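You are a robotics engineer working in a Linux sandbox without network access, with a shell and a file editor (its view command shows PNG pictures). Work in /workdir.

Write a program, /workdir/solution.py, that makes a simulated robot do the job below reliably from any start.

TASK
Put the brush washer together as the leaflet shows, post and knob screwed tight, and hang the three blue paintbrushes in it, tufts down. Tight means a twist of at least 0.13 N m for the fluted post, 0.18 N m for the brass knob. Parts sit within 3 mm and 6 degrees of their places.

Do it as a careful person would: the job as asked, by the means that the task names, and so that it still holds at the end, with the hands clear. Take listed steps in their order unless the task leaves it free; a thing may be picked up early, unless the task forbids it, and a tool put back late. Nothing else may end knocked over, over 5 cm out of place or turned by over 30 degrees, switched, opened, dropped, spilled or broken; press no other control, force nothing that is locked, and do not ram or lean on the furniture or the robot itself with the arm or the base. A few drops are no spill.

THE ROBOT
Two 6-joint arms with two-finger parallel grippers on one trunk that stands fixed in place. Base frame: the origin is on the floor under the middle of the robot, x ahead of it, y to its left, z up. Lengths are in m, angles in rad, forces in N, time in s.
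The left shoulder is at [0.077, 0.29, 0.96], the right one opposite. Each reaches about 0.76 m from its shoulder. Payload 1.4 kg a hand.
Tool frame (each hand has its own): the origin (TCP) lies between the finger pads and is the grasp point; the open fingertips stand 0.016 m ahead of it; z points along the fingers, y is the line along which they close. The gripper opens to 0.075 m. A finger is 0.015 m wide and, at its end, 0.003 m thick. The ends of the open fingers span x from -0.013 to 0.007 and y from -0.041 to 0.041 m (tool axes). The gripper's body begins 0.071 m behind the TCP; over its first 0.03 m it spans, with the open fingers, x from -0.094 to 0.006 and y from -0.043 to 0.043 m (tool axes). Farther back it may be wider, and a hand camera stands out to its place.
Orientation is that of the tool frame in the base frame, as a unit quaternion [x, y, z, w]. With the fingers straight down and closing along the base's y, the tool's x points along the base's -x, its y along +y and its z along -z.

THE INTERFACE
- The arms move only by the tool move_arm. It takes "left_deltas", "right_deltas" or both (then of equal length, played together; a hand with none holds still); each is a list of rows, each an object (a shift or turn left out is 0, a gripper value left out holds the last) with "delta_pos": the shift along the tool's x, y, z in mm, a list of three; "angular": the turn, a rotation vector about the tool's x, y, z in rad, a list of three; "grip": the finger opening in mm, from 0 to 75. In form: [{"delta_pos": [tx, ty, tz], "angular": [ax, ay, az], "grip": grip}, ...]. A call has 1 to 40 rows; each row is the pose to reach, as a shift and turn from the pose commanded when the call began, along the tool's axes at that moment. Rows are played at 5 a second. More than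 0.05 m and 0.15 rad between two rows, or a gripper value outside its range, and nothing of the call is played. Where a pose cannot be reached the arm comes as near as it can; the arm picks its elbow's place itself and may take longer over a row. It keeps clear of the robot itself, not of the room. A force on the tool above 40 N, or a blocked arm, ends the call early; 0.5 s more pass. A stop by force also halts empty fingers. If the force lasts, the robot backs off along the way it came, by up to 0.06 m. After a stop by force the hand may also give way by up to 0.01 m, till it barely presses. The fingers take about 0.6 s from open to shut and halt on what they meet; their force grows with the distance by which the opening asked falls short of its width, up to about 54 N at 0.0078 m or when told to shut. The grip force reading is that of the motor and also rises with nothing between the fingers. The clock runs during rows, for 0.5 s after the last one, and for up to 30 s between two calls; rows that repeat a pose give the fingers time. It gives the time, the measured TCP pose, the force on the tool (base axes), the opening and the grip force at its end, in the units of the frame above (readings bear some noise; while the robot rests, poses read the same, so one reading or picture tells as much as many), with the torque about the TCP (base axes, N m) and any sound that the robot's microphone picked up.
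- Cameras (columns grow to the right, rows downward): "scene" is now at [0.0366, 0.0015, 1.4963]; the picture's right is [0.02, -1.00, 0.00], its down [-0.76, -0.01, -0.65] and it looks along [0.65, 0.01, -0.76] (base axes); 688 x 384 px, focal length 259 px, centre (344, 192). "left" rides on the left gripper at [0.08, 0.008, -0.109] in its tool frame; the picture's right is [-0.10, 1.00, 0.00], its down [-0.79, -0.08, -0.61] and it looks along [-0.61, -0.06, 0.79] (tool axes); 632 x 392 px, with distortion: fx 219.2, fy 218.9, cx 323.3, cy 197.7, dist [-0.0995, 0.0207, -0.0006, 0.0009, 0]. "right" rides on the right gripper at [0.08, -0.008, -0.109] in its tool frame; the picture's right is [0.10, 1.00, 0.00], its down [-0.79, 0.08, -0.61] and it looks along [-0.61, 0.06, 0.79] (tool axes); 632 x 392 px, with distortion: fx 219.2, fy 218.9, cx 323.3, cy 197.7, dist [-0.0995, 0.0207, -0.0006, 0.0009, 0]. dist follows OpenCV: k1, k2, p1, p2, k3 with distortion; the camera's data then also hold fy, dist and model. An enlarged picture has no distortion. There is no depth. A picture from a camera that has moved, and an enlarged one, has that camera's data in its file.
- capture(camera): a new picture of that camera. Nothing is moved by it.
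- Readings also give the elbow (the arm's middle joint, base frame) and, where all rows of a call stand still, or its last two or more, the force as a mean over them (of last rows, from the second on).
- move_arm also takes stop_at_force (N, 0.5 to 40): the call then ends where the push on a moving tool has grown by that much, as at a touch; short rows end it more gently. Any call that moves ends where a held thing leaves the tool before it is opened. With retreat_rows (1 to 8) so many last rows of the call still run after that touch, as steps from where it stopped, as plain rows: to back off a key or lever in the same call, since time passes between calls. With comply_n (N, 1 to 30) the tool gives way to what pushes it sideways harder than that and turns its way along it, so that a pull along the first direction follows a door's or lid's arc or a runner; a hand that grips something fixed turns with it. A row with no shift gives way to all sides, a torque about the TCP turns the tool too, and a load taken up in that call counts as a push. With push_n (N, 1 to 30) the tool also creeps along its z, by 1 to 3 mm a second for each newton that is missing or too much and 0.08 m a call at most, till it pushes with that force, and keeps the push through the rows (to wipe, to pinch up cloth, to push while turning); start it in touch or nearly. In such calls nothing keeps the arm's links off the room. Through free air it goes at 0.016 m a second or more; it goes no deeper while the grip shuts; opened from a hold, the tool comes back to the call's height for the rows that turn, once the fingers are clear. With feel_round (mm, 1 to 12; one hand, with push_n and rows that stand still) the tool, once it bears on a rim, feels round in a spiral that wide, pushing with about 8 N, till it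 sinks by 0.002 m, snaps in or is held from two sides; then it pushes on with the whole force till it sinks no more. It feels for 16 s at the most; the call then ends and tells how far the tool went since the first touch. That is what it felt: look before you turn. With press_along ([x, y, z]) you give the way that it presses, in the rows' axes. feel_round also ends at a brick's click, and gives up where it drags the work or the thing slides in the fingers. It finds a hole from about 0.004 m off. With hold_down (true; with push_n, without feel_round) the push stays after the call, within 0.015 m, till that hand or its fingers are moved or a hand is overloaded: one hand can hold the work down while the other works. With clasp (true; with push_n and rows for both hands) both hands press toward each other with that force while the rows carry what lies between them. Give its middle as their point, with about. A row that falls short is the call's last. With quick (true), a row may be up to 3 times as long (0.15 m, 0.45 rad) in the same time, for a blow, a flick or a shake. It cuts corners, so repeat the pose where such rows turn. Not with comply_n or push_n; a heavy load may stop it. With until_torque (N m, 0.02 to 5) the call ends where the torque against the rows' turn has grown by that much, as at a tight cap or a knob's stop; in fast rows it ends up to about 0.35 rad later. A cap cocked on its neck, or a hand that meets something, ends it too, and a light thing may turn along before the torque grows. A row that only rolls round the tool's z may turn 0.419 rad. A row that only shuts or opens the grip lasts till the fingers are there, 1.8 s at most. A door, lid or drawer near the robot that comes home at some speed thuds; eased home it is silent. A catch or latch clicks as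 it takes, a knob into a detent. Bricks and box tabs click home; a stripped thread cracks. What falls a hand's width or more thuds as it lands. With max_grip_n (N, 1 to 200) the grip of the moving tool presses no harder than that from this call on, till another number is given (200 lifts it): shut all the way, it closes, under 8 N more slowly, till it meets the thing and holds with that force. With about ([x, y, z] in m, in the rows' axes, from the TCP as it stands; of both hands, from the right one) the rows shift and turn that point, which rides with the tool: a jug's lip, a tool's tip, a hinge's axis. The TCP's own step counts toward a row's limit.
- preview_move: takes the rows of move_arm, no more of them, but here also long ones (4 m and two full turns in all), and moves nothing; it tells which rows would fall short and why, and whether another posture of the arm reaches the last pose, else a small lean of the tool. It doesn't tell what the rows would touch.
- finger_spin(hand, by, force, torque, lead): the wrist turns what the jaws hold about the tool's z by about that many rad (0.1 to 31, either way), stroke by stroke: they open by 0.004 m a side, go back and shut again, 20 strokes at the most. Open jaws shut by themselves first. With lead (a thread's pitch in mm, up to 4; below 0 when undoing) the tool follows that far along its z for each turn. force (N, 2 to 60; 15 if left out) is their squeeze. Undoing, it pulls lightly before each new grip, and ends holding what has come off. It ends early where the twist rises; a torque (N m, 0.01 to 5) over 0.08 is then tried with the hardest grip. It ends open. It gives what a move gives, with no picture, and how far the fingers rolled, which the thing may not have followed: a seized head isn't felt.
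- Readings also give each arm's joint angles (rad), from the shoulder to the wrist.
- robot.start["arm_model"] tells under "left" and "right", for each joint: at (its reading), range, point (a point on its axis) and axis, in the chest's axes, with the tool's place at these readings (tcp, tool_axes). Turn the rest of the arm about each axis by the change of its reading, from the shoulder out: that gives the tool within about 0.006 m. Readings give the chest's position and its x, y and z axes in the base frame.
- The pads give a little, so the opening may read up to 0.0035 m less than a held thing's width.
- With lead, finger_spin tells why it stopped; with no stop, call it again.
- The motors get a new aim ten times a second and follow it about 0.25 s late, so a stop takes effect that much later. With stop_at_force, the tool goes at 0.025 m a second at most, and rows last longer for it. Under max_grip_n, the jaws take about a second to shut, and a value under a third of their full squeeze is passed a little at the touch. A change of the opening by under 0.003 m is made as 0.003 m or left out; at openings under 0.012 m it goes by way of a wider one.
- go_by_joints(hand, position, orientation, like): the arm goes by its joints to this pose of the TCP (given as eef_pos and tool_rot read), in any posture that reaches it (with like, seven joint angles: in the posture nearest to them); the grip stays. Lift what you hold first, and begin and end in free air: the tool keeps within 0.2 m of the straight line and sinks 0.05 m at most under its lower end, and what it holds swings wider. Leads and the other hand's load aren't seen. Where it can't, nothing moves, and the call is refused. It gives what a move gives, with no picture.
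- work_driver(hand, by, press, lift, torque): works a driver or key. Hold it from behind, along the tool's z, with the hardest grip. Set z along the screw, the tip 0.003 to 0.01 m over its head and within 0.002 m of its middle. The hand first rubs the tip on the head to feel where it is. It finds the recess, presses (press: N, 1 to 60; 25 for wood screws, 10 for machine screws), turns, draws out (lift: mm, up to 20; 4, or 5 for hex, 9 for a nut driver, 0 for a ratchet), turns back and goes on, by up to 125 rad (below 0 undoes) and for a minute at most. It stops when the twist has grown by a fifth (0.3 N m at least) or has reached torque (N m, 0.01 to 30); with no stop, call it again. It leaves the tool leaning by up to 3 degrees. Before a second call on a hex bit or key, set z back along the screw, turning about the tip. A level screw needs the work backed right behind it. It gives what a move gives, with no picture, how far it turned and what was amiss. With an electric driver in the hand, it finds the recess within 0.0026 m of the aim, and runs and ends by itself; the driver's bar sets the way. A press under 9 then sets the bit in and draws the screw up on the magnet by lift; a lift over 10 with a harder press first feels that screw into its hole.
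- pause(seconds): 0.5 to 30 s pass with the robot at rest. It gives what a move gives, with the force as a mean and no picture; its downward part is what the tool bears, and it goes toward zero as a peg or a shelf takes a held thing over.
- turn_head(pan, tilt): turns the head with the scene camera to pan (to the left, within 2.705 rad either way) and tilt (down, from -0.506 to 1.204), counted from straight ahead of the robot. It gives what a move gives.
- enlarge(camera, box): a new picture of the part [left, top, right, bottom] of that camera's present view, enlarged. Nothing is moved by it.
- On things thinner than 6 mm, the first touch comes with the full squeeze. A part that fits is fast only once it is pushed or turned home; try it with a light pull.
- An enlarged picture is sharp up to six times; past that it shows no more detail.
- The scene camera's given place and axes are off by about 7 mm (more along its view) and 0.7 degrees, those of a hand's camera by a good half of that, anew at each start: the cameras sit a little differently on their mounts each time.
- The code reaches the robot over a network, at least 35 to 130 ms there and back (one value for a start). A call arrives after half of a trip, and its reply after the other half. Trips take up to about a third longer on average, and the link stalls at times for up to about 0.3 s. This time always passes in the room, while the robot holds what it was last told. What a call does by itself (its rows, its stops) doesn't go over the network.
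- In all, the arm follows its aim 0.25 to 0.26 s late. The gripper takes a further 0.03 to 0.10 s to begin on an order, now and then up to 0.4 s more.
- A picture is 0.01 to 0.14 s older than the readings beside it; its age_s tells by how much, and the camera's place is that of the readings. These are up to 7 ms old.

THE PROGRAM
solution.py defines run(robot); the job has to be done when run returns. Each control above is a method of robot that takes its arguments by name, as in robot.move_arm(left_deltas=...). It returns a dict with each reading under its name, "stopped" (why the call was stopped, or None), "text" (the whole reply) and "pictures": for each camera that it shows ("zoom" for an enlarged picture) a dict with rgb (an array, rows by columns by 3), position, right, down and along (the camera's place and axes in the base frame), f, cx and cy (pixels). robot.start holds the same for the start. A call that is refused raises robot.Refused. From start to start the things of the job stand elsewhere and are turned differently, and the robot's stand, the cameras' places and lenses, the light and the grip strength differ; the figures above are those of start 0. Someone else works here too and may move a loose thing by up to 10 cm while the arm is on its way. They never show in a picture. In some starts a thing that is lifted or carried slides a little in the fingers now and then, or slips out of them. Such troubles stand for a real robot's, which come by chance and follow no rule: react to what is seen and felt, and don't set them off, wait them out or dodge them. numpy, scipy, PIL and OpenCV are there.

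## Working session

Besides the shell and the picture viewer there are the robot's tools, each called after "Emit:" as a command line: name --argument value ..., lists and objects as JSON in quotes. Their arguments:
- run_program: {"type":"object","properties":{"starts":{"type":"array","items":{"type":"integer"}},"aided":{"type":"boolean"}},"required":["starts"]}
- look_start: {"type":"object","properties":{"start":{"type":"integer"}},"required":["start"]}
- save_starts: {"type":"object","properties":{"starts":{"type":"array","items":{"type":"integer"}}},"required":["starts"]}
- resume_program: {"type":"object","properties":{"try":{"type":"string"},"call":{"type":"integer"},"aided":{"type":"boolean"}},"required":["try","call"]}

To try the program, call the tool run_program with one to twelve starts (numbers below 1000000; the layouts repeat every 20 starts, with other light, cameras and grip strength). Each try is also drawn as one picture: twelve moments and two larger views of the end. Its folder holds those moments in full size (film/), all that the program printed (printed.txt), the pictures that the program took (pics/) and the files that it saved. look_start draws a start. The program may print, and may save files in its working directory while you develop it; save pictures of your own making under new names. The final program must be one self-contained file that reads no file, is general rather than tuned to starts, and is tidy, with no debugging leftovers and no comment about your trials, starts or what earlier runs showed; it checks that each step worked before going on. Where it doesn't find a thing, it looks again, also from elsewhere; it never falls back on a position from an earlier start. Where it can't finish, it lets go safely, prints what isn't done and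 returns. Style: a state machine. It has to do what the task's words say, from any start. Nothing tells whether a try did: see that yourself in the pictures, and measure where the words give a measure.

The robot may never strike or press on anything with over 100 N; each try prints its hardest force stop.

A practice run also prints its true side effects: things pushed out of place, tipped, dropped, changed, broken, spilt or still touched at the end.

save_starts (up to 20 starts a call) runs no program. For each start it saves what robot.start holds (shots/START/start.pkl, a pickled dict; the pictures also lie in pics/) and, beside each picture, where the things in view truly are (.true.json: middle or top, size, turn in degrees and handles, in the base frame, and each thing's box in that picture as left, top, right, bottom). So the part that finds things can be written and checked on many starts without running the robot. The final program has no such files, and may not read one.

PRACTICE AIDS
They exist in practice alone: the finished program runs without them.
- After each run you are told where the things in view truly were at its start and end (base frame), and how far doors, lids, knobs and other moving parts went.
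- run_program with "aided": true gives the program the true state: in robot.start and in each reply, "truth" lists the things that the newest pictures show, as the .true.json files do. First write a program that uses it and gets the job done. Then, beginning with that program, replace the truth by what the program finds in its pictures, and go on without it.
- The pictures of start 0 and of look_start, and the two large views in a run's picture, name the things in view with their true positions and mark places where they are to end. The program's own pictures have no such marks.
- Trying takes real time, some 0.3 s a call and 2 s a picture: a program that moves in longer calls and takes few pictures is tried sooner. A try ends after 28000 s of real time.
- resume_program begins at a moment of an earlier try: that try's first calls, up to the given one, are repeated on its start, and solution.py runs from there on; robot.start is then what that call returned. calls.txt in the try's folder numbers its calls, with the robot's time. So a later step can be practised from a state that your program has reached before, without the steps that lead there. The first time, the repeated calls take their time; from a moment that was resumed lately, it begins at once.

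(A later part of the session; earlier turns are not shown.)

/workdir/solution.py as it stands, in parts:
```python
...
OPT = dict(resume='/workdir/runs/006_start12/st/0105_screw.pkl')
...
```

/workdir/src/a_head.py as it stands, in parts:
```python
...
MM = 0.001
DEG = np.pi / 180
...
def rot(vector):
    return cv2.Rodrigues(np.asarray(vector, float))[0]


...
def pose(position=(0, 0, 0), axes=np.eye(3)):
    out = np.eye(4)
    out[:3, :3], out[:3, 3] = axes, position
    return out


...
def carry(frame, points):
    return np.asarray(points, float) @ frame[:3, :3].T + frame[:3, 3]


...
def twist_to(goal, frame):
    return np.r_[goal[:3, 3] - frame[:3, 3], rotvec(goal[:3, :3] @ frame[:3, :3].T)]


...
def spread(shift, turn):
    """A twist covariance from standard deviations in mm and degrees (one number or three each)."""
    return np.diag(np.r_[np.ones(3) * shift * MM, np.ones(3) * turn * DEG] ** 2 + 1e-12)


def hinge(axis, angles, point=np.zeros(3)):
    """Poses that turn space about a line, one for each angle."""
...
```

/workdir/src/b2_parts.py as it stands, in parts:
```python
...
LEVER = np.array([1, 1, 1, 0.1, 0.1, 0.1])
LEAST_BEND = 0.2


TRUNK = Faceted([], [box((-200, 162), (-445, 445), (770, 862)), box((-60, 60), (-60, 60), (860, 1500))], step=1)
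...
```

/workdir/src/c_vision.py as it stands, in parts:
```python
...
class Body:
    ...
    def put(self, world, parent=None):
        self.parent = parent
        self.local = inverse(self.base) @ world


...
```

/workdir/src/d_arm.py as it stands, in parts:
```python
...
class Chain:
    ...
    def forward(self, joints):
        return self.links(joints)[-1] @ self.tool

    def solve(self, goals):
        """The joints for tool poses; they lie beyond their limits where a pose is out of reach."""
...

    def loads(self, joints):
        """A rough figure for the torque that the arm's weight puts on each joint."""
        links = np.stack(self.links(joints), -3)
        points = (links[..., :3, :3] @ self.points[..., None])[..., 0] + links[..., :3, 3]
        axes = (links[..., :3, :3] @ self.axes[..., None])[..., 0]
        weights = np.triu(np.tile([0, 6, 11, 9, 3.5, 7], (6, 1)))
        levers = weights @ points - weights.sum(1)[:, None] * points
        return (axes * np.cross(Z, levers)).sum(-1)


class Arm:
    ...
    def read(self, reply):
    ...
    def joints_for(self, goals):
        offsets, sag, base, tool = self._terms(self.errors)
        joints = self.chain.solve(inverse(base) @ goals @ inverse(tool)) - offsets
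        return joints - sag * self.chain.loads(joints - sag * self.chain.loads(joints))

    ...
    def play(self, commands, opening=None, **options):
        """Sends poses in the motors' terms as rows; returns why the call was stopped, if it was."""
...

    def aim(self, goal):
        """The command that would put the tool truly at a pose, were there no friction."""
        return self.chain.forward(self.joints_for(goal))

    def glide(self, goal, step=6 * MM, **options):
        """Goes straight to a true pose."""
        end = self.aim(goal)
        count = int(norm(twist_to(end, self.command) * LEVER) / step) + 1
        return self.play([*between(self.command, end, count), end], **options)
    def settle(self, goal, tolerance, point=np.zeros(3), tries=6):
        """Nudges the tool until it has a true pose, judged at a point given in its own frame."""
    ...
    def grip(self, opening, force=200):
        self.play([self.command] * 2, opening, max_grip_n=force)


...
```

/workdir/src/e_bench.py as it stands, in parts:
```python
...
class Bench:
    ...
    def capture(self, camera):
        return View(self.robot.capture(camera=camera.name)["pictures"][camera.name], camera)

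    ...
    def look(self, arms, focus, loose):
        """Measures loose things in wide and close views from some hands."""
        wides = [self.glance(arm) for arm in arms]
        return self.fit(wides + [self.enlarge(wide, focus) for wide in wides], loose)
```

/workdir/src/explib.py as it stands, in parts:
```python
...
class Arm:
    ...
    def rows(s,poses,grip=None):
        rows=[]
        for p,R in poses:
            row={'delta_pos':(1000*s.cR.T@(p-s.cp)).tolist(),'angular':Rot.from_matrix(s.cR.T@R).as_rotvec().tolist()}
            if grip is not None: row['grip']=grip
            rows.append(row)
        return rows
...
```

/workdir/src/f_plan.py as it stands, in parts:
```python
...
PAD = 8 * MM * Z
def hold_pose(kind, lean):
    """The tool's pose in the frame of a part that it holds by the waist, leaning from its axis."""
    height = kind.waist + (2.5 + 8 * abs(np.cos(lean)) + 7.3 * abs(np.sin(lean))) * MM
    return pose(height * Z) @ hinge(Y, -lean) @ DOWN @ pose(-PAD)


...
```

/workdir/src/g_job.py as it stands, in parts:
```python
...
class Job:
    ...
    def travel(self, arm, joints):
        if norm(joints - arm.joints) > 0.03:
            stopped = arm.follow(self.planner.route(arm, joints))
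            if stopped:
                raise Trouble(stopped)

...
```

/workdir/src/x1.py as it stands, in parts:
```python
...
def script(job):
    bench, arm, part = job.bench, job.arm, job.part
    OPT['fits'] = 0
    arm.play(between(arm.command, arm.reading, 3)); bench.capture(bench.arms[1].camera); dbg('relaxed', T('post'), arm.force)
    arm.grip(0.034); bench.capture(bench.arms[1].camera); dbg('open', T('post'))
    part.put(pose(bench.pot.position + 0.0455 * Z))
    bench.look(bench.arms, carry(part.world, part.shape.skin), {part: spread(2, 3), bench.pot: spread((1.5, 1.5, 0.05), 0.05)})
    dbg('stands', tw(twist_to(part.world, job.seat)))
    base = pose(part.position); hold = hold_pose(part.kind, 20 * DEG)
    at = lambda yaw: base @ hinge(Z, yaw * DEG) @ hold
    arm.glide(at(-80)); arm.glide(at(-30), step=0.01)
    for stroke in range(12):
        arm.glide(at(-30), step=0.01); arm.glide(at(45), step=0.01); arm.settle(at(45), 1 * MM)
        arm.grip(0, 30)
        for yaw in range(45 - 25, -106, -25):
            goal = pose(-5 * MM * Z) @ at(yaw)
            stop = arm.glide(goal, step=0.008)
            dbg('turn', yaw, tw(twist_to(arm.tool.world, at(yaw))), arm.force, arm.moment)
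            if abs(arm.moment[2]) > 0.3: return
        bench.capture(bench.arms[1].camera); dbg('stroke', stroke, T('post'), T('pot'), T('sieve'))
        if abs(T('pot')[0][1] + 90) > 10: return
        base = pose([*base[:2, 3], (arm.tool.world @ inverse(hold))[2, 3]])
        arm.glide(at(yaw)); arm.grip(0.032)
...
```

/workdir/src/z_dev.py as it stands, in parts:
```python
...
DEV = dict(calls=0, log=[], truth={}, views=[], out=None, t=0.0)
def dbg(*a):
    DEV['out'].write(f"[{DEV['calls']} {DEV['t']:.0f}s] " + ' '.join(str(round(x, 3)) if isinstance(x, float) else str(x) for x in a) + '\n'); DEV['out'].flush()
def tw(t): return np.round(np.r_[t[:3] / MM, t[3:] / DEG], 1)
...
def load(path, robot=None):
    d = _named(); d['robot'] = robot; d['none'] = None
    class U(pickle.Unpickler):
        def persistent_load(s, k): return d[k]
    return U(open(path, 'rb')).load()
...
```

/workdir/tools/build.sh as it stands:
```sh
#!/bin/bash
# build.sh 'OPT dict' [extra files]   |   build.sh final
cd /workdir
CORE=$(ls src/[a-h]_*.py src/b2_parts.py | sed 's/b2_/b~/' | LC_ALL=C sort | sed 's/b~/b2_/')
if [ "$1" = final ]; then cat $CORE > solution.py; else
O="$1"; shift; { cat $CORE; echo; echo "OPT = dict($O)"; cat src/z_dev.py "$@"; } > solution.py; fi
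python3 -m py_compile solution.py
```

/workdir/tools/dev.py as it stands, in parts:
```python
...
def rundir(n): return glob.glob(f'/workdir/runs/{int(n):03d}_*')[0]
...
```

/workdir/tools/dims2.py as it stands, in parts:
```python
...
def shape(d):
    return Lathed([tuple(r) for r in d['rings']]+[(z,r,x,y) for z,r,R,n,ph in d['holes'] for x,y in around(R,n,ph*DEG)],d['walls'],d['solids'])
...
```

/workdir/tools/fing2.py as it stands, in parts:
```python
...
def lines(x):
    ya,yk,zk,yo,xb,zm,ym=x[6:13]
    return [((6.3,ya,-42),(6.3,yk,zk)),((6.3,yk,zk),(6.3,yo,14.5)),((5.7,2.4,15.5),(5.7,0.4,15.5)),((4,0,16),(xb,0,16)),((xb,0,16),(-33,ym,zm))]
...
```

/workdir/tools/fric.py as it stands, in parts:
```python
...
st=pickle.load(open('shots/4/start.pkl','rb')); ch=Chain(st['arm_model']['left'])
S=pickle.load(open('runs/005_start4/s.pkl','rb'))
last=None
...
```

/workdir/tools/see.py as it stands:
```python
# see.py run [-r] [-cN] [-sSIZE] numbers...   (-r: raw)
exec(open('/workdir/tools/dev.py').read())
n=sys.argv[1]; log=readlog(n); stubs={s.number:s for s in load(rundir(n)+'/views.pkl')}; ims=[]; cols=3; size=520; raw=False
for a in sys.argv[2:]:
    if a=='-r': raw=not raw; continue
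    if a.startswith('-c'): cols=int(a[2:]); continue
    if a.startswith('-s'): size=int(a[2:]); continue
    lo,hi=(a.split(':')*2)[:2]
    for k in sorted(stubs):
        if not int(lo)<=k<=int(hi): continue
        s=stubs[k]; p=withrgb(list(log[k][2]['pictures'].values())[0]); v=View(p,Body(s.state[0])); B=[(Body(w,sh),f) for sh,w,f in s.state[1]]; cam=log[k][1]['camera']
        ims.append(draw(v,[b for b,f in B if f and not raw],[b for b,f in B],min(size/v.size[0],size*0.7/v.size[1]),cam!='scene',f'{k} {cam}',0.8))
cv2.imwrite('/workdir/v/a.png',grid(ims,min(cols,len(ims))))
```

```bash
cd /workdir && cat > tools/calls.py <<'EOF'
exec(open('/workdir/tools/dev.py').read())
log=pickle.load(open(rundir(sys.argv[1])+'/log.pkl','rb'))
for k in range(int(sys.argv[2]),min(len(log),int(sys.argv[3])+1)):
    n,kw,r=log[k]
    if n!='move_arm': print(k,n,kw); continue
    s='left' if 'left_deltas' in kw else 'right'; rows=kw[s+'_deltas']
    print(k,s[0],len(rows),np.round(rows[-1]['delta_pos'],1),np.round(np.array(rows[-1]['angular'])/DEG,1),rows[-1].get('grip',''),{a:b for a,b in kw.items() if 'deltas' not in a},'->',np.array(r[s+'_eef_pos'])*1000,np.array(r[s+'_joint angles'])[[0,1,3,4,5,6]],r[s+'_contact_force'],r[s+'_moment'],r[s+'_opening'],r[s+'_grip_force'],r['stopped'] or '')
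    if len(sys.argv)>4: print([l for l in r['text'].split('\n') if not l.startswith(('left_','right_','chest','head','time'))])
EOF
python3 tools/calls.py 7 9 21 t | cut -c1-300; python3 tools/see.py 7 -s600 5 8 26
```

```text
9 l 10 [ 4.1 -0.   7.6] [-7.  25.7 -9. ]  {} -> [415.9  55.  847. ] [ 0.56  0.57  1.62  0.67  1.29 -0.73] [0.1, 0.9, 0.0] [-0.04, 0.03, -0.04] 0.0343 0.0 
["left joints allow a turn about the tool's z of: [1.222, -2.793]"]
10 l 10 [-3.1 -1.2  0.8] [-17.2  -1.2 -46.9]  {} -> [414.7  50.8 843.2] [0.6  0.54 1.69 0.54 1.58 0.14] [0.0, -1.1, 0.4] [-0.01, 0.05, -0.02] 0.0343 0.0 
["left joints allow a turn about the tool's z of: [0.524, -1.92]"]
11 l 2 [0. 0. 0.] [0. 0. 0.]  {} -> [414.7  50.8 843.2] [0.6  0.54 1.69 0.54 1.58 0.14] [0.4, 0.0, 0.6] [0.01, 0.0, -0.01] 0.0343 0.0 
["left joints allow a turn about the tool's z of: [0.524, -1.92]"]
12 l 15 [-3.4 -0.8  2.6] [-25.9  -1.7 -70.5]  {} -> [397.6  72.2 844. ] [0.64 0.65 1.49 1.02 1.92 1.36] [-2.7, 7.1, 0.2] [-0.73, -0.5, -1.11] 0.0343 0.4 
["left joints allow a turn about the tool's z of: [1.571, -0.524]"]
13 l 3 [  1.1 -11.2   0.9] [ 0.5  0.  -0.6]  {} -> [397.9  71.7 843.4] [0.64 0.69 1.43 1.07 1.93 1.36] [-4.9, 8.7, 0.1] [-0.8, -0.54, -1.25] 0.0343 0.3 
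["left joints allow a turn about the tool's z of: [1.92, -0.524]"]
14 l 3 [  1.1 -11.2   0.7] [ 0.5  0.  -0.6]  {} -> [398.4  70.7 843.3] [0.64 0.72 1.37 1.12 1.93 1.36] [-6.3, 10.2, 0.7] [-0.93, -0.56, -1.33] 0.0343 0.2 
["left joints allow a turn about the tool's z of: [2.094, -0.524]"]
15 l 3 [  1.3 -11.2   0.9] [ 0.5  0.  -0.6]  {} -> [398.2  69.2 842.1] [0.64 0.76 1.32 1.17 1.93 1.36] [-7.5, 10.7, -0.6] [-0.96, -0.63, -1.51] 0.0343 0.0 
["left joints allow a turn about the tool's z of: [1.92, -0.524]"]
16 l 3 [  1.2 -11.3   0.3] [ 0.5  0.  -0.6]  {} -> [400.7  67.7 842.4] [0.65 0.79 1.26 1.22 1.94 1.36] [-8.4, 10.8, 0.3] [-1.11, -0.71, -1.71] 0.0343 0.0 
["left joints allow a turn about the tool's z of: [1.571, -0.349]"]
17 l 3 [  1.4 -11.2   0.8] [ 0.5  0.  -0.6]  {} -> [404.1  64.1 842.9] [0.65 0.84 1.18 1.27 1.95 1.35] [-9.1, 10.4, 2.0] [-1.37, -0.82, -2.02] 0.0343 0.1 
["left joints allow a turn about the tool's z of: [1.047, -0.349]"]
18 l 3 [  1.7 -11.1   1.4] [ 0.5  0.  -0.6]  {} -> [404.4  63.8 843.1] [0.65 0.88 1.13 1.32 1.95 1.35] [-12.1, 14.1, 1.9] [-1.4, -0.89, -2.11] 0.0343 0.5 
["left joints allow a turn about the tool's z of: [0.698, -0.349]"]
19 l 2 [0. 0. 0.] [0. 0. 0.] 0.0 {'max_grip_n': 30} -> [411.2  60.1 846.4] [0.66 0.88 1.1  1.31 1.97 1.35] [-9.4, 13.0, 5.8] [-1.57, -1.26, -2.24] 0.0224 27.2 
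["left joints allow a turn about the tool's z of: [0.698, -0.349]"]
20 l 12 [-8.3 68.5 -3.1] [ 5.9  1.3 27.3]  {} -> [415.7  57.6 847.7] [0.63 0.59 1.58 0.76 1.88 1.02] [-1.9, 2.2, 3.6] [-0.13, -0.02, -0.01] 0.0189 25.9 
["left joints allow a turn about the tool's z of: [0.873, -0.873]"]
21 l 7 [ 0.5  1.3 -0.7] [ 8.6  0.6 23.5]  {} -> [414.6  59.1 848.7] [0.61 0.54 1.66 0.62 1.76 0.58] [-1.2, 2.2, 5.1] [-0.16, -0.09, 0.0] 0.0189 26.2 
["left joints allow a turn about the tool's z of: [0.698, -1.396]"]
```

View /workdir/v/a.png

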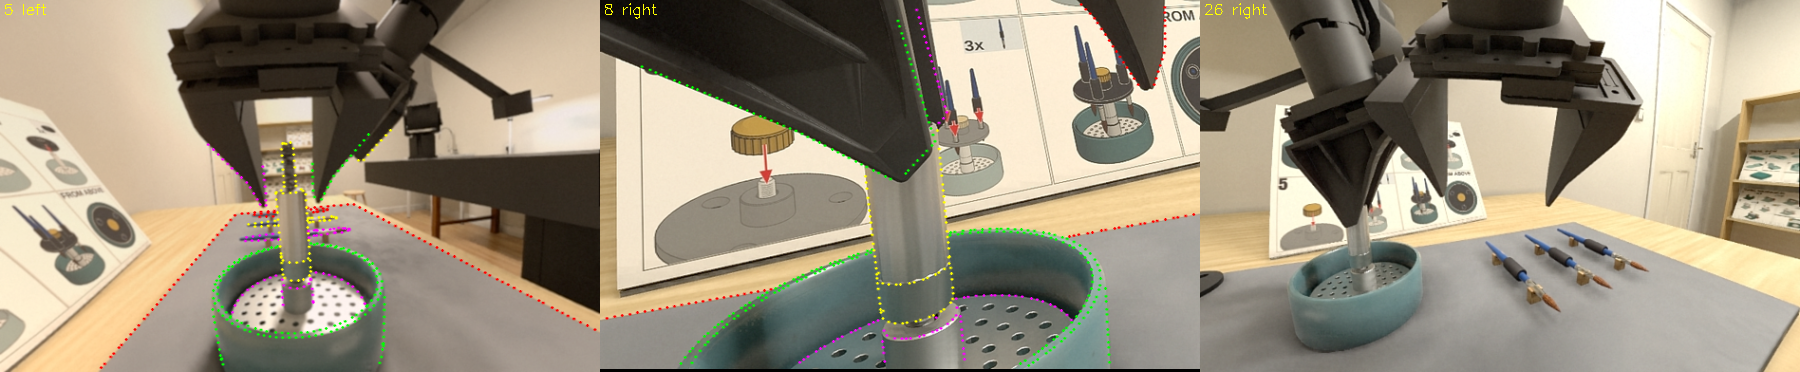

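```bash
cd /workdir && python3 - <<'EOF'
s=open('src/x1.py').read()
s=s.replace("    base = pose(part.position)","    job.travel(bench.arms[1], bench.arms[1].parked)\n    base = pose(part.position)")
s=s.replace("bench.capture(bench.arms[1].camera); dbg('stroke'","bench.capture(arm.camera); dbg('stroke'")
s=s.replace("+ 90) > 10","+ 90) > 40")
open('src/x1.py','w').write(s)
EOF
tools/build.sh "resume='/workdir/runs/006_start12/st/0105_screw.pkl'" src/x1.py
```

```text
(no output)
```

Emit:
resume_program --try "006_start12" --call 105 --aided true

```text
start 12: the program ran to its end; ended at 444 s after 151 calls; force stops 0; side effects: washer post is still touched; picture: runs/008_start12/film.png
truly, at the start (base frame, m): washer sieve middle [0.321, 0.191, 0.753], turned 157.0 degrees; brush holder disc middle [0.512, 0.262, 0.752], turned -63.0 degrees; blue paintbrush middle [0.409, -0.115, 0.758], turned -90.0 degrees; blue paintbrush middle [0.409, -0.19, 0.758], turned -90.0 degrees; blue paintbrush middle [0.409, -0.265, 0.758], turned -90.0 degrees; fluted post middle [0.34, 0.365, 0.787], turned -90.0 degrees; brass knob middle [0.407, 0.374, 0.75], turned -66.0 degrees; washer pot middle [0.42, 0.055, 0.767], turned -90.0 degrees; brush washer board middle [0.39, 0.055, 0.744], turned -90.0 degrees
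truly, at the end (base frame, m): washer sieve middle [0.419, 0.056, 0.771], turned -14.0 degrees; brush holder disc middle [0.512, 0.262, 0.752], turned -63.0 degrees; blue paintbrush middle [0.41, -0.115, 0.758], turned -90.0 degrees; blue paintbrush middle [0.41, -0.19, 0.758], turned -90.0 degrees; blue paintbrush middle [0.41, -0.265, 0.758], turned -90.0 degrees; fluted post middle [0.419, 0.056, 0.828], turned -23.0 degrees; washer pot middle [0.419, 0.056, 0.767], turned 117.0 degrees; brush washer board middle [0.39, 0.055, 0.744], turned -90.0 degrees; brush washer leaflet middle [0.737, 0.024, 0.863], turned -78.0 degrees
```

```bash
cd /workdir && cut -c1-260 runs/008*/dbg.txt
```

```text
[2 165s] relaxed [([0.42, 0.054, 0.833], 134.0, 0, [0.788, 0.879], {})] [-1.2 -0.7 -0.3]
[4 166s] open [([0.42, 0.054, 0.833], 134.0, 0, [0.788, 0.879], {})]
[8 166s] stands [ 0.  -0.1  5.1 -0.1  0.2 -0. ]
[17 191s] turn 20 [ 0.4  0.  -0.8  0.4 -0.3  0.7] [0.6 0.2 1.1] [-0.2  -0.03  0.  ]
[18 193s] turn -5 [ 0.2  0.6 -1.4  0.1 -0.5  0.4] [-1.1  0.3  1. ] [0.03 0.03 0.02]
[19 195s] turn -30 [ 0.3  0.1 -1.5  0.2 -0.4  0.1] [-1.5  0.5 -0.6] [0.   0.03 0.03]
[20 197s] turn -55 [ 1.2  1.1 -1.6  0.  -0.4  0.6] [-1.1  0.5  0.6] [-0.06 -0.01  0.01]
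[21 199s] turn -80 [ 0.4 -0.2 -1.8 -0.  -0.5  0.3] [-2.7  1.2  1.1] [-0.13 -0.06  0.06]
[22 201s] turn -105 [ 0.6 -0.5 -1.4  0.1 -0.5  0.3] [0.9 0.5 0.6] [-0.04  0.04  0.05]
[23 201s] stroke 0 [([0.42, 0.054, 0.833], -15.0, 0, [0.787, 0.878], {})] [([0.421, 0.054, 0.767], -91.0, 0, [0.742, 0.793], {})] [([0.421, 0.054, 0.771], 139.0, 0, [0.76, 0.783], {})]
[30 215s] turn 20 [ 1.1  0.  -0.3  0.4 -0.3  0.5] [-0.1  0.2  2.8] [-0.18 -0.16 -0.01]
[31 217s] turn -5 [ 1.6  0.6 -0.6  0.1 -0.3  0.4] [-0.6  1.3  3. ] [ 0.07 -0.13  0.02]
[32 219s] turn -30 [ 0.6 -0.1 -0.6  0.2 -0.4  0.3] [1.1 0.2 1.5] [-0.08  0.04 -0.02]
[33 221s] turn -55 [ 0.9  0.2 -0.6  0.  -0.4  0.7] [-0.7  0.3  2.3] [-0.04  0.02  0.03]
[34 224s] turn -80 [ 0.9  0.3 -0.5 -0.2 -0.5  0.5] [ 0.9 -0.3  1.2] [0.   0.02 0.02]
[35 226s] turn -105 [ 1.7  1.3 -0.6 -0.  -0.5  0.7] [ 0.2 -0.1  1. ] [0.12 0.19 0.04]
[36 226s] stroke 1 [([0.42, 0.054, 0.832], -165.0, 0, [0.787, 0.878], {})] [([0.421, 0.054, 0.767], -91.0, 0, [0.742, 0.793], {})] [([0.421, 0.054, 0.771], 139.0, 0, [0.76, 0.783], {})]
[43 240s] turn 20 [ 1.2  0.1  0.6  0.5 -0.4  0.4] [-0.6  0.   2.9] [-0.14 -0.02  0.01]
[44 242s] turn -5 [ 1.6  0.5  0.5  0.2 -0.3  0.3] [-0.6 -0.6  3.9] [0.06 0.   0.03]
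[45 244s] turn -30 [ 1.   0.1  0.   0.2 -0.5  0.5] [-0.2  1.5  2.6] [-0.05  0.08  0.07]
[46 246s] turn -55 [ 0.8  0.4  0.3  0.  -0.6  0.4] [-1.5  0.3  1.4] [ 0.03  0.13 -0.03]
[47 248s] turn -80 [ 0.4 -0.5  0.1 -0.  -0.4  0.5] [-0.2  1.9  1.1] [-0.04 -0.04  0.06]
[48 250s] turn -105 [ 1.2  0.8  0.3 -0.2 -0.6  0.7] [ 0.7 -0.2  1.1] [ 0.08  0.26 -0.02]
[49 250s] stroke 2 [([0.42, 0.055, 0.832], 46.0, 0, [0.786, 0.877], {})] [([0.42, 0.055, 0.767], -91.0, 0, [0.742, 0.793], {})] [([0.421, 0.054, 0.771], 139.0, 0, [0.76, 0.783], {})]
[56 265s] turn 20 [ 1.8  1.2  0.7  0.1 -0.7  0.4] [ 1.2 -1.5  3.1] [0.15 0.15 0.02]
[57 267s] turn -5 [ 1.4  0.4  0.2  0.3 -0.2  0.6] [-0.3  0.9  2.8] [-0.17 -0.07  0.03]
[58 269s] turn -30 [ 0.7  0.2  0.5  0.3 -0.4  0.6] [0.6 0.4 3.1] [-0.11  0.09 -0.03]
[59 271s] turn -55 [ 0.9  0.5  0.1 -0.  -0.6  0.5] [-1.3  1.1  1.7] [-0.01  0.14  0.  ]
[60 273s] turn -80 [ 0.7  0.3  0.1 -0.1 -0.4  0.6] [-2.1  0.1  1.2] [ 0.07 -0.03  0.05]
[61 275s] turn -105 [ 1.3  0.8 -0.1 -0.1 -0.4  0.5] [-0.9  0.8  1.8] [ 0.04 -0.04 -0.02]
[62 275s] stroke 3 [([0.42, 0.054, 0.831], -103.0, 0, [0.786, 0.877], {})] [([0.42, 0.054, 0.767], -91.0, 0, [0.742, 0.793], {})] [([0.421, 0.054, 0.771], 139.0, 0, [0.76, 0.783], {})]
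[69 289s] turn 20 [ 1.4  0.5  0.   0.1 -0.4  0.4] [-0.5 -1.1  3.5] [0.01 0.09 0.  ]
[70 291s] turn -5 [ 1.1  0.6 -0.   0.2 -0.5  0.4] [0.4 0.  2.3] [0.04 0.07 0.01]
[71 293s] turn -30 [ 1.   0.3 -0.2  0.2 -0.5  0.7] [-2.   0.7  2.7] [-0.04  0.13  0.05]
[72 295s] turn -55 [ 1.1  1.3 -0.5 -0.2 -0.5  0.4] [-0.5  1.3  1.9] [0.12 0.08 0.06]
[73 297s] turn -80 [ 1.2  0.7 -0.1 -0.1 -0.4  0.4] [-0.4  0.4 -0.1] [0.01 0.04 0.02]
[74 299s] turn -105 [ 1.1  0.6 -0.7 -0.3 -0.4  0.4] [-0.1 -0.4  1. ] [ 0.08  0.06 -0.03]
[75 299s] stroke 4 [([0.42, 0.054, 0.831], 109.0, 0, [0.785, 0.876], {})] [([0.42, 0.054, 0.767], -91.0, 0, [0.742, 0.793], {})] [([0.421, 0.054, 0.771], 139.0, 0, [0.76, 0.783], {})]
[82 313s] turn 20 [ 1.5  0.6 -0.2  0.3 -0.4  0.5] [-0.2  0.6  2.7] [-0.08 -0.06  0.04]
[83 316s] turn -5 [ 1.1  0.6 -0.3  0.2 -0.5  0.7] [-0.1  0.5  0.5] [-0.04 -0.09  0.02]
[84 318s] turn -30 [ 0.9  0.2 -0.5  0.2 -0.4  0.6] [-0.7  1.6  0.6] [-0.13 -0.01  0.01]
[85 320s] turn -55 [ 1.2  0.1 -0.5 -0.1 -0.6  0.4] [-0.3  1.   0.1] [-0.06  0.03  0.01]
[86 322s] turn -80 [ 1.3  0.4 -0.6 -0.2 -0.4  0.6] [-0.4 -0.2  3.9] [ 0.06 -0.01  0.  ]
[87 324s] turn -105 [ 0.7  0.1 -0.7 -0.3 -0.5  0.7] [-0.1 -0.1  1.4] [0.04 0.1  0.01]
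[88 324s] stroke 5 [([0.42, 0.054, 0.83], -38.0, 0, [0.785, 0.876], {})] [([0.42, 0.054, 0.767], -92.0, 0, [0.742, 0.793], {})] [([0.421, 0.054, 0.771], 138.0, 0, [0.76, 0.783], {})]
[94 337s] turn 20 [ 1.5  0.4 -0.6  0.4 -0.5  0.5] [-0.2 -0.1  3.5] [-0.1  -0.1   0.02]
[95 339s] turn -5 [ 1.3  0.5 -0.4  0.1 -0.6  0.5] [0.1 0.3 2.1] [0.07 0.07 0.  ]
[96 341s] turn -30 [ 1.1  0.4 -0.7  0.  -0.3  0.3] [-0.3  0.2  1.7] [0.01 0.06 0.01]
[97 343s] turn -55 [ 1.1  0.5 -0.6 -0.3 -0.6  0.6] [-1.3 -0.2  3. ] [ 0.03 -0.02 -0.02]
[98 345s] turn -80 [ 0.7 -0.  -0.8 -0.3 -0.8  0.6] [-1.2  0.4  2.2] [0.01 0.11 0.03]
[99 347s] turn -105 [ 0.6 -0.2 -1.  -0.2 -0.2  0.4] [-1.8  1.1  1.3] [-0.05 -0.13 -0.03]
[100 347s] stroke 6 [([0.42, 0.054, 0.83], 176.0, 0, [0.784, 0.875], {})] [([0.42, 0.054, 0.767], -92.0, 0, [0.742, 0.793], {})] [([0.421, 0.054, 0.771], 138.0, 0, [0.76, 0.783], {})]
[107 361s] turn 20 [ 1.2  0.5 -0.1  0.3 -0.7  0.2] [-0.1  0.4  3.4] [-0.06 -0.03 -0.02]
[108 363s] turn -5 [ 0.9  0.6 -0.4  0.2 -0.5  0.4] [-1.8  0.7  1.1] [-0.07  0.1   0.04]
[109 365s] turn -30 [ 0.9  0.6 -0.5  0.2 -0.4  0.6] [-1.6  1.3  0.7] [-0.12  0.03  0.06]
[110 367s] turn -55 [ 0.7  0.8 -0.6 -0.3 -0.6  0.5] [0.  1.1 1.2] [0.02 0.14 0.  ]
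[111 369s] turn -80 [ 0.8  0.3 -0.5 -0.1 -0.4  0.3] [ 0.2 -0.8  0.5] [-0.04 -0.11 -0.01]
[112 371s] turn -105 [ 0.9  0.7 -0.9 -0.3 -0.6  0.5] [-0.8  0.3  1.5] [ 0.05  0.14 -0.01]
[113 371s] stroke 7 [([0.42, 0.054, 0.829], 28.0, 0, [0.784, 0.875], {})] [([0.42, 0.054, 0.767], -92.0, 0, [0.742, 0.793], {})] [([0.42, 0.054, 0.771], 138.0, 0, [0.76, 0.783], {})]
[120 385s] turn 20 [ 1.   0.5 -1.4  0.1 -0.5  0.2] [-0.5  0.5  2.3] [ 0.02  0.12 -0.02]
[121 387s] turn -5 [ 1.1  0.6 -1.2  0.2 -0.5  0.5] [0.4 0.5 1.8] [-0.19 -0.05  0.02]
[122 389s] turn -30 [ 1.3  0.8 -1.5  0.  -0.3  0.2] [-2.   0.8  1.5] [-0.1  -0.11  0.02]
[123 391s] turn -55 [ 1.3  0.7 -1.4 -0.3 -0.5  0.7] [-1.9  1.4  0.3] [-0.05  0.04  0.01]
[124 394s] turn -80 [ 1.2  0.6 -1.6 -0.2 -0.5  0.3] [-1.4  0.6  0.9] [-0.02 -0.11  0.  ]
[125 396s] turn -105 [ 1.   0.5 -1.5 -0.3 -0.4  0.3] [-1.2 -0.1  0.8] [-0.04  0.16  0.01]
[126 396s] stroke 8 [([0.42, 0.054, 0.829], -121.0, 0, [0.783, 0.874], {})] [([0.42, 0.054, 0.767], -92.0, 0, [0.742, 0.793], {})] [([0.421, 0.054, 0.771], 137.0, 0, [0.76, 0.783], {})]
[132 409s] turn 20 [ 1.1 -0.2  0.6  0.2 -0.7  0.3] [ 2.3 -1.   2.6] [0.02 0.21 0.02]
[133 411s] turn -5 [ 1.4  0.4 -0.   0.1 -0.4  0.4] [-1.8  1.6  2.3] [-0.07  0.    0.  ]
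[134 413s] turn -30 [ 1.9  0.5  0.2 -0.1 -0.7  0.2] [0.1 0.3 1.9] [ 0.04 -0.01  0.02]
[135 415s] turn -55 [ 1.1 -0.1 -0.2 -0.3 -0.7  0.7] [-1.2  0.9  1.7] [-0.1   0.12  0.03]
[136 417s] turn -80 [ 1.4 -2.2 -0.2 -0.9 -0.3  0.8] [-1.4 -0.3  1.5] [0.   0.03 0.08]
[137 419s] turn -105 [ 0.8 -1.2 -0.  -0.5 -0.1  0.9] [0.3 0.  1.9] [0.   0.03 0.08]
[138 419s] stroke 9 [([0.42, 0.053, 0.828], 95.0, 0, [0.783, 0.874], {})] [([0.42, 0.053, 0.767], -127.0, 0, [0.742, 0.793], {})] [([0.42, 0.053, 0.771], 102.0, 0, [0.76, 0.783], {})]
[145 433s] turn 20 [ 0.9 -0.4 -0.6 -0.3 -0.5  0.9] [-0.2 -0.9  2.3] [ 0.14 -0.01  0.12]
[146 435s] turn -5 [ 2.7 -1.9 -0.8 -0.4 -0.9  0.3] [ 1.3 -1.2  2.6] [0.3  0.09 0.01]
[147 438s] turn -30 [ 3.7 -1.1 -1.5 -0.6 -0.8  1.1] [-0.3 -0.3  0.8] [0.01 0.01 0.11]
[148 440s] turn -55 [ 2.  -2.1 -1.3 -0.6 -0.6  0.9] [ 0.7 -0.7  0.7] [-0.01  0.04  0.06]
[149 442s] turn -80 [-0.2 -3.  -1.3 -0.7 -0.3  0.8] [ 0.7 -1.1  0.9] [-0.1   0.04  0.08]
[150 444s] turn -105 [-0.6 -0.4 -1.8 -0.3 -0.2  1. ] [-0.5 -0.9  0.8] [0.09 0.01 0.03]
[151 444s] stroke 10 [([0.419, 0.056, 0.828], -23.0, 0, [0.783, 0.874], {})] [([0.419, 0.056, 0.767], 117.0, 0, [0.742, 0.793], {})] [([0.419, 0.056, 0.771], -14.0, 0, [0.76, 0.783], {})]
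```

```bash
cd /workdir && cat > tools/stiff.py <<'EOF'
exec(open('/workdir/tools/dev.py').read())
job=load('runs/006_start12/st/0105_screw.pkl'); arm=job.bench.arms[0]; ch=arm.chain; c0=arm.command; rows=[]
def jac(q): return np.array([twist_to(ch.forward(q+d),ch.forward(q)) for d in 1e-5*np.eye(6)]).T/1e-5
for n in (7,8):
    cmd=c0
    for name,kw,r in pickle.load(open(rundir(n)+'/log.pkl','rb'))[1:]:
        if 'left_deltas' in kw:
            d=kw['left_deltas'][-1]; cmd=cmd@pose(np.array(d['delta_pos'])*MM,rot(d['angular'])); arm.read(r)
            rows.append((ch.solve(cmd)-arm.joints,-jac(arm.joints).T@np.r_[arm.force,arm.moment]))
def rep(rows):
    L,T=map(np.array,zip(*rows)); k=(L*T).sum(0)/(L*L).sum(0); print(k,(T-k*L).std(0),np.abs(L).max(0))
rep(rows); rows=[]
for s in pickle.load(open('runs/005_start4/s.pkl','rb')):
    if s['tag'] in ('press','push'):
        q=ch.solve(pose(s['p'],s['R'])); rows.append((ch.solve(pose(s['cp'],s['cR']))-q,-jac(q).T@np.r_[s['F'],s['M']]))
rep(rows)
EOF
python3 tools/stiff.py
```

```text
[19.77 40.6  50.27  8.82  6.89  9.79] [0.28 0.54 0.45 0.26 0.12 0.06] [0.01 0.02 0.06 0.27 0.07 0.21]
[77.69 73.05 65.47  7.8  13.41  2.89] [0.23 0.42 0.35 0.17 0.07 0.04] [0.02 0.06 0.02 0.08 0.04 0.01]
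```

```bash
cd /workdir && head -2 runs/008*/calls.txt; tail -14 runs/008*/calls.txt | head -4; python3 - <<'EOF'
s=open('src/d_arm.py').read()
s=s.replace('''    def loads(self, joints):
        """A rough figure for the torque that the arm's weight puts on each joint."""
        links = np.stack(self.links(joints), -3)
        points = (links[..., :3, :3] @ self.points[..., None])[..., 0] + links[..., :3, 3]
        axes = (links[..., :3, :3] @ self.axes[..., None])[..., 0]
''','''    def lines(self, joints):
        """A point on each joint's axis, and the axes."""
        links = np.stack(self.links(joints), -3)
        points = (links[..., :3, :3] @ self.points[..., None])[..., 0] + links[..., :3, 3]
        return points, (links[..., :3, :3] @ self.axes[..., None])[..., 0]

    def loads(self, joints):
        """A rough figure for the torque that the arm's weight puts on each joint."""
        points, axes = self.lines(joints)
''')
s=s.replace('''    def aim(self, goal):
        """The command that would put the tool truly at a pose, were there no friction."""
        return self.chain.forward(self.joints_for(goal))

    def glide(self, goal, step=6 * MM, **options):
        """Goes straight to a true pose."""
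        end = self.aim(goal)
''','''    def aim(self, goal, press=0.0):
        """The command that has the tool truly at a pose, its pads pressing down with some force."""
        joints = self.joints_for(goal)
        points, axes = self.chain.lines(joints)
        levers = np.cross(axes, carry(self.chain.forward(joints), PAD) - points)[:, 2]
        return self.chain.forward(joints - press * levers / JOINT_STIFFNESS)

    def glide(self, goal, step=6 * MM, press=0.0, **options):
        """Goes straight to a true pose."""
        end = self.aim(goal, press)
''')
open('src/d_arm.py','w').write(s)
s=open('src/b2_parts.py').read()
s=s.replace("LEAST_BEND = 0.2\n","LEAST_BEND = 0.2\nJOINT_STIFFNESS = np.array([80, 80, 80, 10, 10, 10])\n")
open('src/b2_parts.py','w').write(s)
EOF
cat > src/x2.py <<'EOF'
def T(n): return [(t['centre'], t['yaw'], t['tilt']) for t in DEV['truth'] if n in t['name'].split()]
def script(job):
    bench, arm, part = job.bench, job.arm, job.part
    OPT['fits'] = 0
    arm.command = arm.reading
    hold = hold_pose(part.kind, 20 * DEG)
    for press in (10, 20, 30):
        part.put(pose(bench.pot.position + 0.041 * Z))
        bench.look([arm], carry(part.world, part.shape.skin), {part: spread((3, 3, 0.5), 0.1), bench.pot: spread((3, 3, 0.05), 0.05)})
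        base = pose(part.position)
        at = lambda yaw: base @ hinge(Z, yaw * DEG) @ hold
        arm.glide(at(-60), step=0.01); arm.glide(at(-20), step=0.01); arm.settle(at(-20), 1 * MM)
        arm.grip(0, 200)
        arm.glide(at(-20), press=press)
        for yaw in range(-20, -60, -4):
            stop = arm.play([arm.aim(at(yaw), press)] * 4)
            bench.capture(arm.camera)
            dbg(press, yaw, tw(twist_to(arm.tool.world, at(yaw))), arm.force, arm.moment, T('post')[0][1] - T('pot')[0][1], T('pot'))
        arm.glide(at(yaw)); arm.grip(0.032)
OPT['script'] = script
EOF
tools/build.sh "resume='/workdir/runs/006_start12/st/0105_screw.pkl'" src/x2.py;  python3 tools/calls.py 8 139 141
```

```text
1 4.4 s move_arm
2 10.0 s move_arm
243 418.9 s capture
244 420.0 s move_arm
245 421.1 s move_arm
246 424.8 s move_arm
139 l 2 [-1.8 -0.  -4.6] [-0.  0. -0.]  {} -> [416.9  54.  838.3] [ 0.56  0.65  1.52  0.83  1.21 -1.18] [0.7, -1.3, -0.1] [-0.02, 0.03, 0.07] 0.0186 26.4 
140 l 2 [0. 0. 0.] [0. 0. 0.] 32.0 {'max_grip_n': 200} -> [417.1  54.1 838.2] [ 0.56  0.65  1.52  0.83  1.21 -1.18] [0.1, -0.3, 0.2] [0.02, -0.03, -0.02] 0.0316 0.0 
141 l 15 [-4.9 -0.3  1. ] [-25.8  -2.  -70.3]  {} -> [414.9  52.4 835.6] [0.6  0.55 1.71 0.51 1.57 0.14] [1.2, 0.4, -0.4] [0.04, 0.0, 0.0] 0.0316 0.1 
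```

Emit:
resume_program --try "008_start12" --call 246 --aided true

```text
start 12: the program ran to its end; ended at 518 s after 87 calls; force stops 0; side effects: none; picture: runs/009_start12/film.png
truly, at the start (base frame, m): washer sieve middle [0.321, 0.191, 0.753], turned 157.0 degrees; brush holder disc middle [0.512, 0.262, 0.752], turned -63.0 degrees; blue paintbrush middle [0.409, -0.115, 0.758], turned -90.0 degrees; blue paintbrush middle [0.409, -0.19, 0.758], turned -90.0 degrees; blue paintbrush middle [0.409, -0.265, 0.758], turned -90.0 degrees; fluted post middle [0.34, 0.365, 0.787], turned -90.0 degrees; brass knob middle [0.407, 0.374, 0.75], turned -66.0 degrees; washer pot middle [0.42, 0.055, 0.767], turned -90.0 degrees; brush washer board middle [0.39, 0.055, 0.744], turned -90.0 degrees
truly, at the end (base frame, m): washer sieve middle [0.419, 0.053, 0.771], turned 63.0 degrees; brush holder disc middle [0.512, 0.262, 0.752], turned -63.0 degrees; blue paintbrush middle [0.409, -0.115, 0.758], turned -90.0 degrees; blue paintbrush middle [0.409, -0.19, 0.758], turned -90.0 degrees; blue paintbrush middle [0.409, -0.265, 0.758], turned -90.0 degrees; fluted post middle [0.419, 0.053, 0.828], turned 43.0 degrees; washer pot middle [0.419, 0.053, 0.767], turned -164.0 degrees; brush washer board middle [0.39, 0.055, 0.744], turned -90.0 degrees; brush washer leaflet middle [0.737, 0.024, 0.863], turned -78.0 degrees
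```

```bash
cd /workdir && cut -c1-260 runs/009*/dbg.txt
```

```text
[10 437s] 10 -20 [-0.7  0.6 -1.4  0.2  0.2 -0. ] [-0.1  0.3  7.6] [-0.17  0.    0.07] 221.0 [([0.42, 0.053, 0.767], -127.0, 0)]
[12 439s] 10 -24 [-0.5  0.5 -1.4  0.2  0.2  2. ] [ 0.1 -0.1  8.6] [-0.18  0.05  0.22] 220.0 [([0.42, 0.053, 0.767], -127.0, 0)]
[14 440s] 10 -28 [-0.1  0.3 -1.4  0.3  0.3  2.1] [1.4 0.2 7.7] [-0.2   0.05  0.21] 219.0 [([0.42, 0.053, 0.767], -130.0, 0)]
[16 442s] 10 -32 [-0.3 -0.  -1.3 -0.  -0.   2.4] [ 0.4 -0.9  8.8] [-0.13  0.08  0.23] 218.0 [([0.42, 0.053, 0.767], -132.0, 0)]
[18 443s] 10 -36 [-0.2 -0.  -1.5 -0.1  0.   2.3] [ 0.2 -0.4  7.8] [-0.16  0.19  0.18] 218.0 [([0.42, 0.052, 0.767], -135.0, 0)]
[20 445s] 10 -40 [-0.2 -0.2 -1.6 -0.1 -0.   2.4] [ 0.2 -0.4  8.4] [-0.14  0.09  0.24] 217.0 [([0.419, 0.052, 0.767], -137.0, 0)]
[22 446s] 10 -44 [-0.2 -0.  -1.6  0.  -0.   2.2] [ 0.9 -0.6  8.7] [-0.11  0.04  0.25] 218.0 [([0.419, 0.052, 0.767], -140.0, 0)]
[24 448s] 10 -48 [-0.3  0.2 -1.8 -0.   0.1  2.1] [-0.9  0.   7.5] [-0.12  0.01  0.26] 217.0 [([0.419, 0.052, 0.767], -140.0, 0)]
[26 449s] 10 -52 [ 0.1 -0.  -1.8 -0.1 -0.1  1.8] [-0.1  0.   8.3] [-0.17  0.07  0.13] 216.0 [([0.419, 0.052, 0.767], -140.0, 0)]
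[28 451s] 10 -56 [-0.  -0.  -1.7  0.  -0.1  1.9] [ 0.3 -0.6  9.1] [-0.09  0.04  0.13] 216.0 [([0.419, 0.052, 0.767], -140.0, 0)]
[38 465s] 20 -20 [-3.4  1.5 -4.7  0.3  0.8  0. ] [ 0.5 -0.3 17.6] [-0.11 -0.04 -0.01] 217.0 [([0.419, 0.053, 0.767], -141.0, 0)]
[40 467s] 20 -24 [-3.4  2.  -4.7  0.5  0.8  1.3] [ 0.7 -1.5 16.9] [-0.17  0.    0.08] 217.0 [([0.419, 0.053, 0.767], -141.0, 0)]
[42 468s] 20 -28 [-3.8  2.  -4.8  0.8  0.9  2.2] [ 1.1  0.4 17.9] [-0.26 -0.09  0.16] 217.0 [([0.419, 0.053, 0.767], -141.0, 0)]
[44 470s] 20 -32 [-3.6  1.8 -4.9  0.3  1.1  3. ] [ 0.4 -1.  18.2] [-0.28  0.03  0.27] 216.0 [([0.419, 0.053, 0.767], -141.0, 0)]
[46 472s] 20 -36 [-3.3  1.7 -5.1  0.2  1.   3.2] [-0.5 -0.7 17.1] [-0.26 -0.01  0.36] 214.0 [([0.419, 0.053, 0.767], -141.0, 0)]
[48 473s] 20 -40 [-3.5  1.  -4.8  0.3  0.8  3.1] [ 0.8  0.  16.4] [-0.18  0.3   0.17] 213.0 [([0.419, 0.053, 0.767], -143.0, 0)]
[50 475s] 20 -44 [-3.3  1.6 -5.2  0.1  0.8  3.6] [-0.2 -0.1 17.4] [-0.16  0.08  0.44] 212.0 [([0.419, 0.053, 0.767], -146.0, 0)]
[52 476s] 20 -48 [-2.4  1.4 -5.1  0.2  0.9  3.1] [ 0.1 -1.4 17.5] [-0.08  0.15  0.39] 212.0 [([0.419, 0.053, 0.767], -150.0, 0)]
[54 478s] 20 -52 [-2.3  1.1 -5.   0.1  0.8  3.4] [ 0.4  0.2 18.6] [-0.24  0.03  0.42] 211.0 [([0.42, 0.053, 0.767], -153.0, 0)]
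[56 479s] 20 -56 [-2.1  0.9 -5.   0.2  0.7  3.2] [ 1.9 -0.6 16.7] [-0.17  0.38  0.35] 211.0 [([0.42, 0.053, 0.767], -157.0, 0)]
[67 498s] 30 -20 [ -6.2   4.4 -10.    1.    1.5   0. ] [ 1.2 -0.7 26.1] [-0.21 -0.05 -0.01] 210.0 [([0.419, 0.052, 0.767], -158.0, 0)]
[69 499s] 30 -24 [-6.2  3.9 -9.7  0.9  1.6  2.2] [ 0.6  0.1 25.5] [-0.3  -0.06  0.25] 211.0 [([0.419, 0.053, 0.767], -159.0, 0)]
[71 501s] 30 -28 [-6.   3.4 -9.5  0.7  1.3  3.3] [ 1.8 -0.3 25.4] [-0.29  0.05  0.41] 211.0 [([0.419, 0.053, 0.767], -159.0, 0)]
[73 502s] 30 -32 [-5.9  3.6 -9.9  0.7  1.7  4.4] [ 1.5 -1.1 24.6] [-0.38 -0.04  0.52] 210.0 [([0.419, 0.053, 0.767], -160.0, 0)]
[75 504s] 30 -36 [ -5.6   3.7 -10.    0.7   1.7   4.8] [ 1.7 -1.2 25.5] [-0.33 -0.03  0.57] 209.0 [([0.419, 0.053, 0.767], -162.0, 0)]
[77 505s] 30 -40 [-5.1  3.5 -9.7  0.6  1.5  4.4] [ 1.8 -0.7 24.4] [-0.28  0.12  0.52] 208.0 [([0.419, 0.053, 0.767], -164.0, 0)]
[79 507s] 30 -44 [ -4.8   3.8 -10.4   1.    1.5   2.8] [ 1.2 -0.9 24.4] [-0.26  0.07  0.3 ] 208.0 [([0.419, 0.053, 0.767], -164.0, 0)]
[81 508s] 30 -48 [ -4.6   3.9 -10.6   1.    1.4   2.1] [ 0.9 -1.1 25.2] [-0.28  0.08  0.2 ] 207.0 [([0.419, 0.053, 0.767], -164.0, 0)]
[83 510s] 30 -52 [ -4.    3.8 -10.    0.9   1.    2. ] [ 1.8 -1.  24.5] [-0.24  0.13  0.14] 207.0 [([0.419, 0.053, 0.767], -164.0, 0)]
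[85 511s] 30 -56 [ -3.9   3.6 -10.3   1.    1.1   1.4] [ 0.9 -0.8 25.3] [-0.24  0.07  0.06] 207.0 [([0.419, 0.053, 0.767], -164.0, 0)]
```

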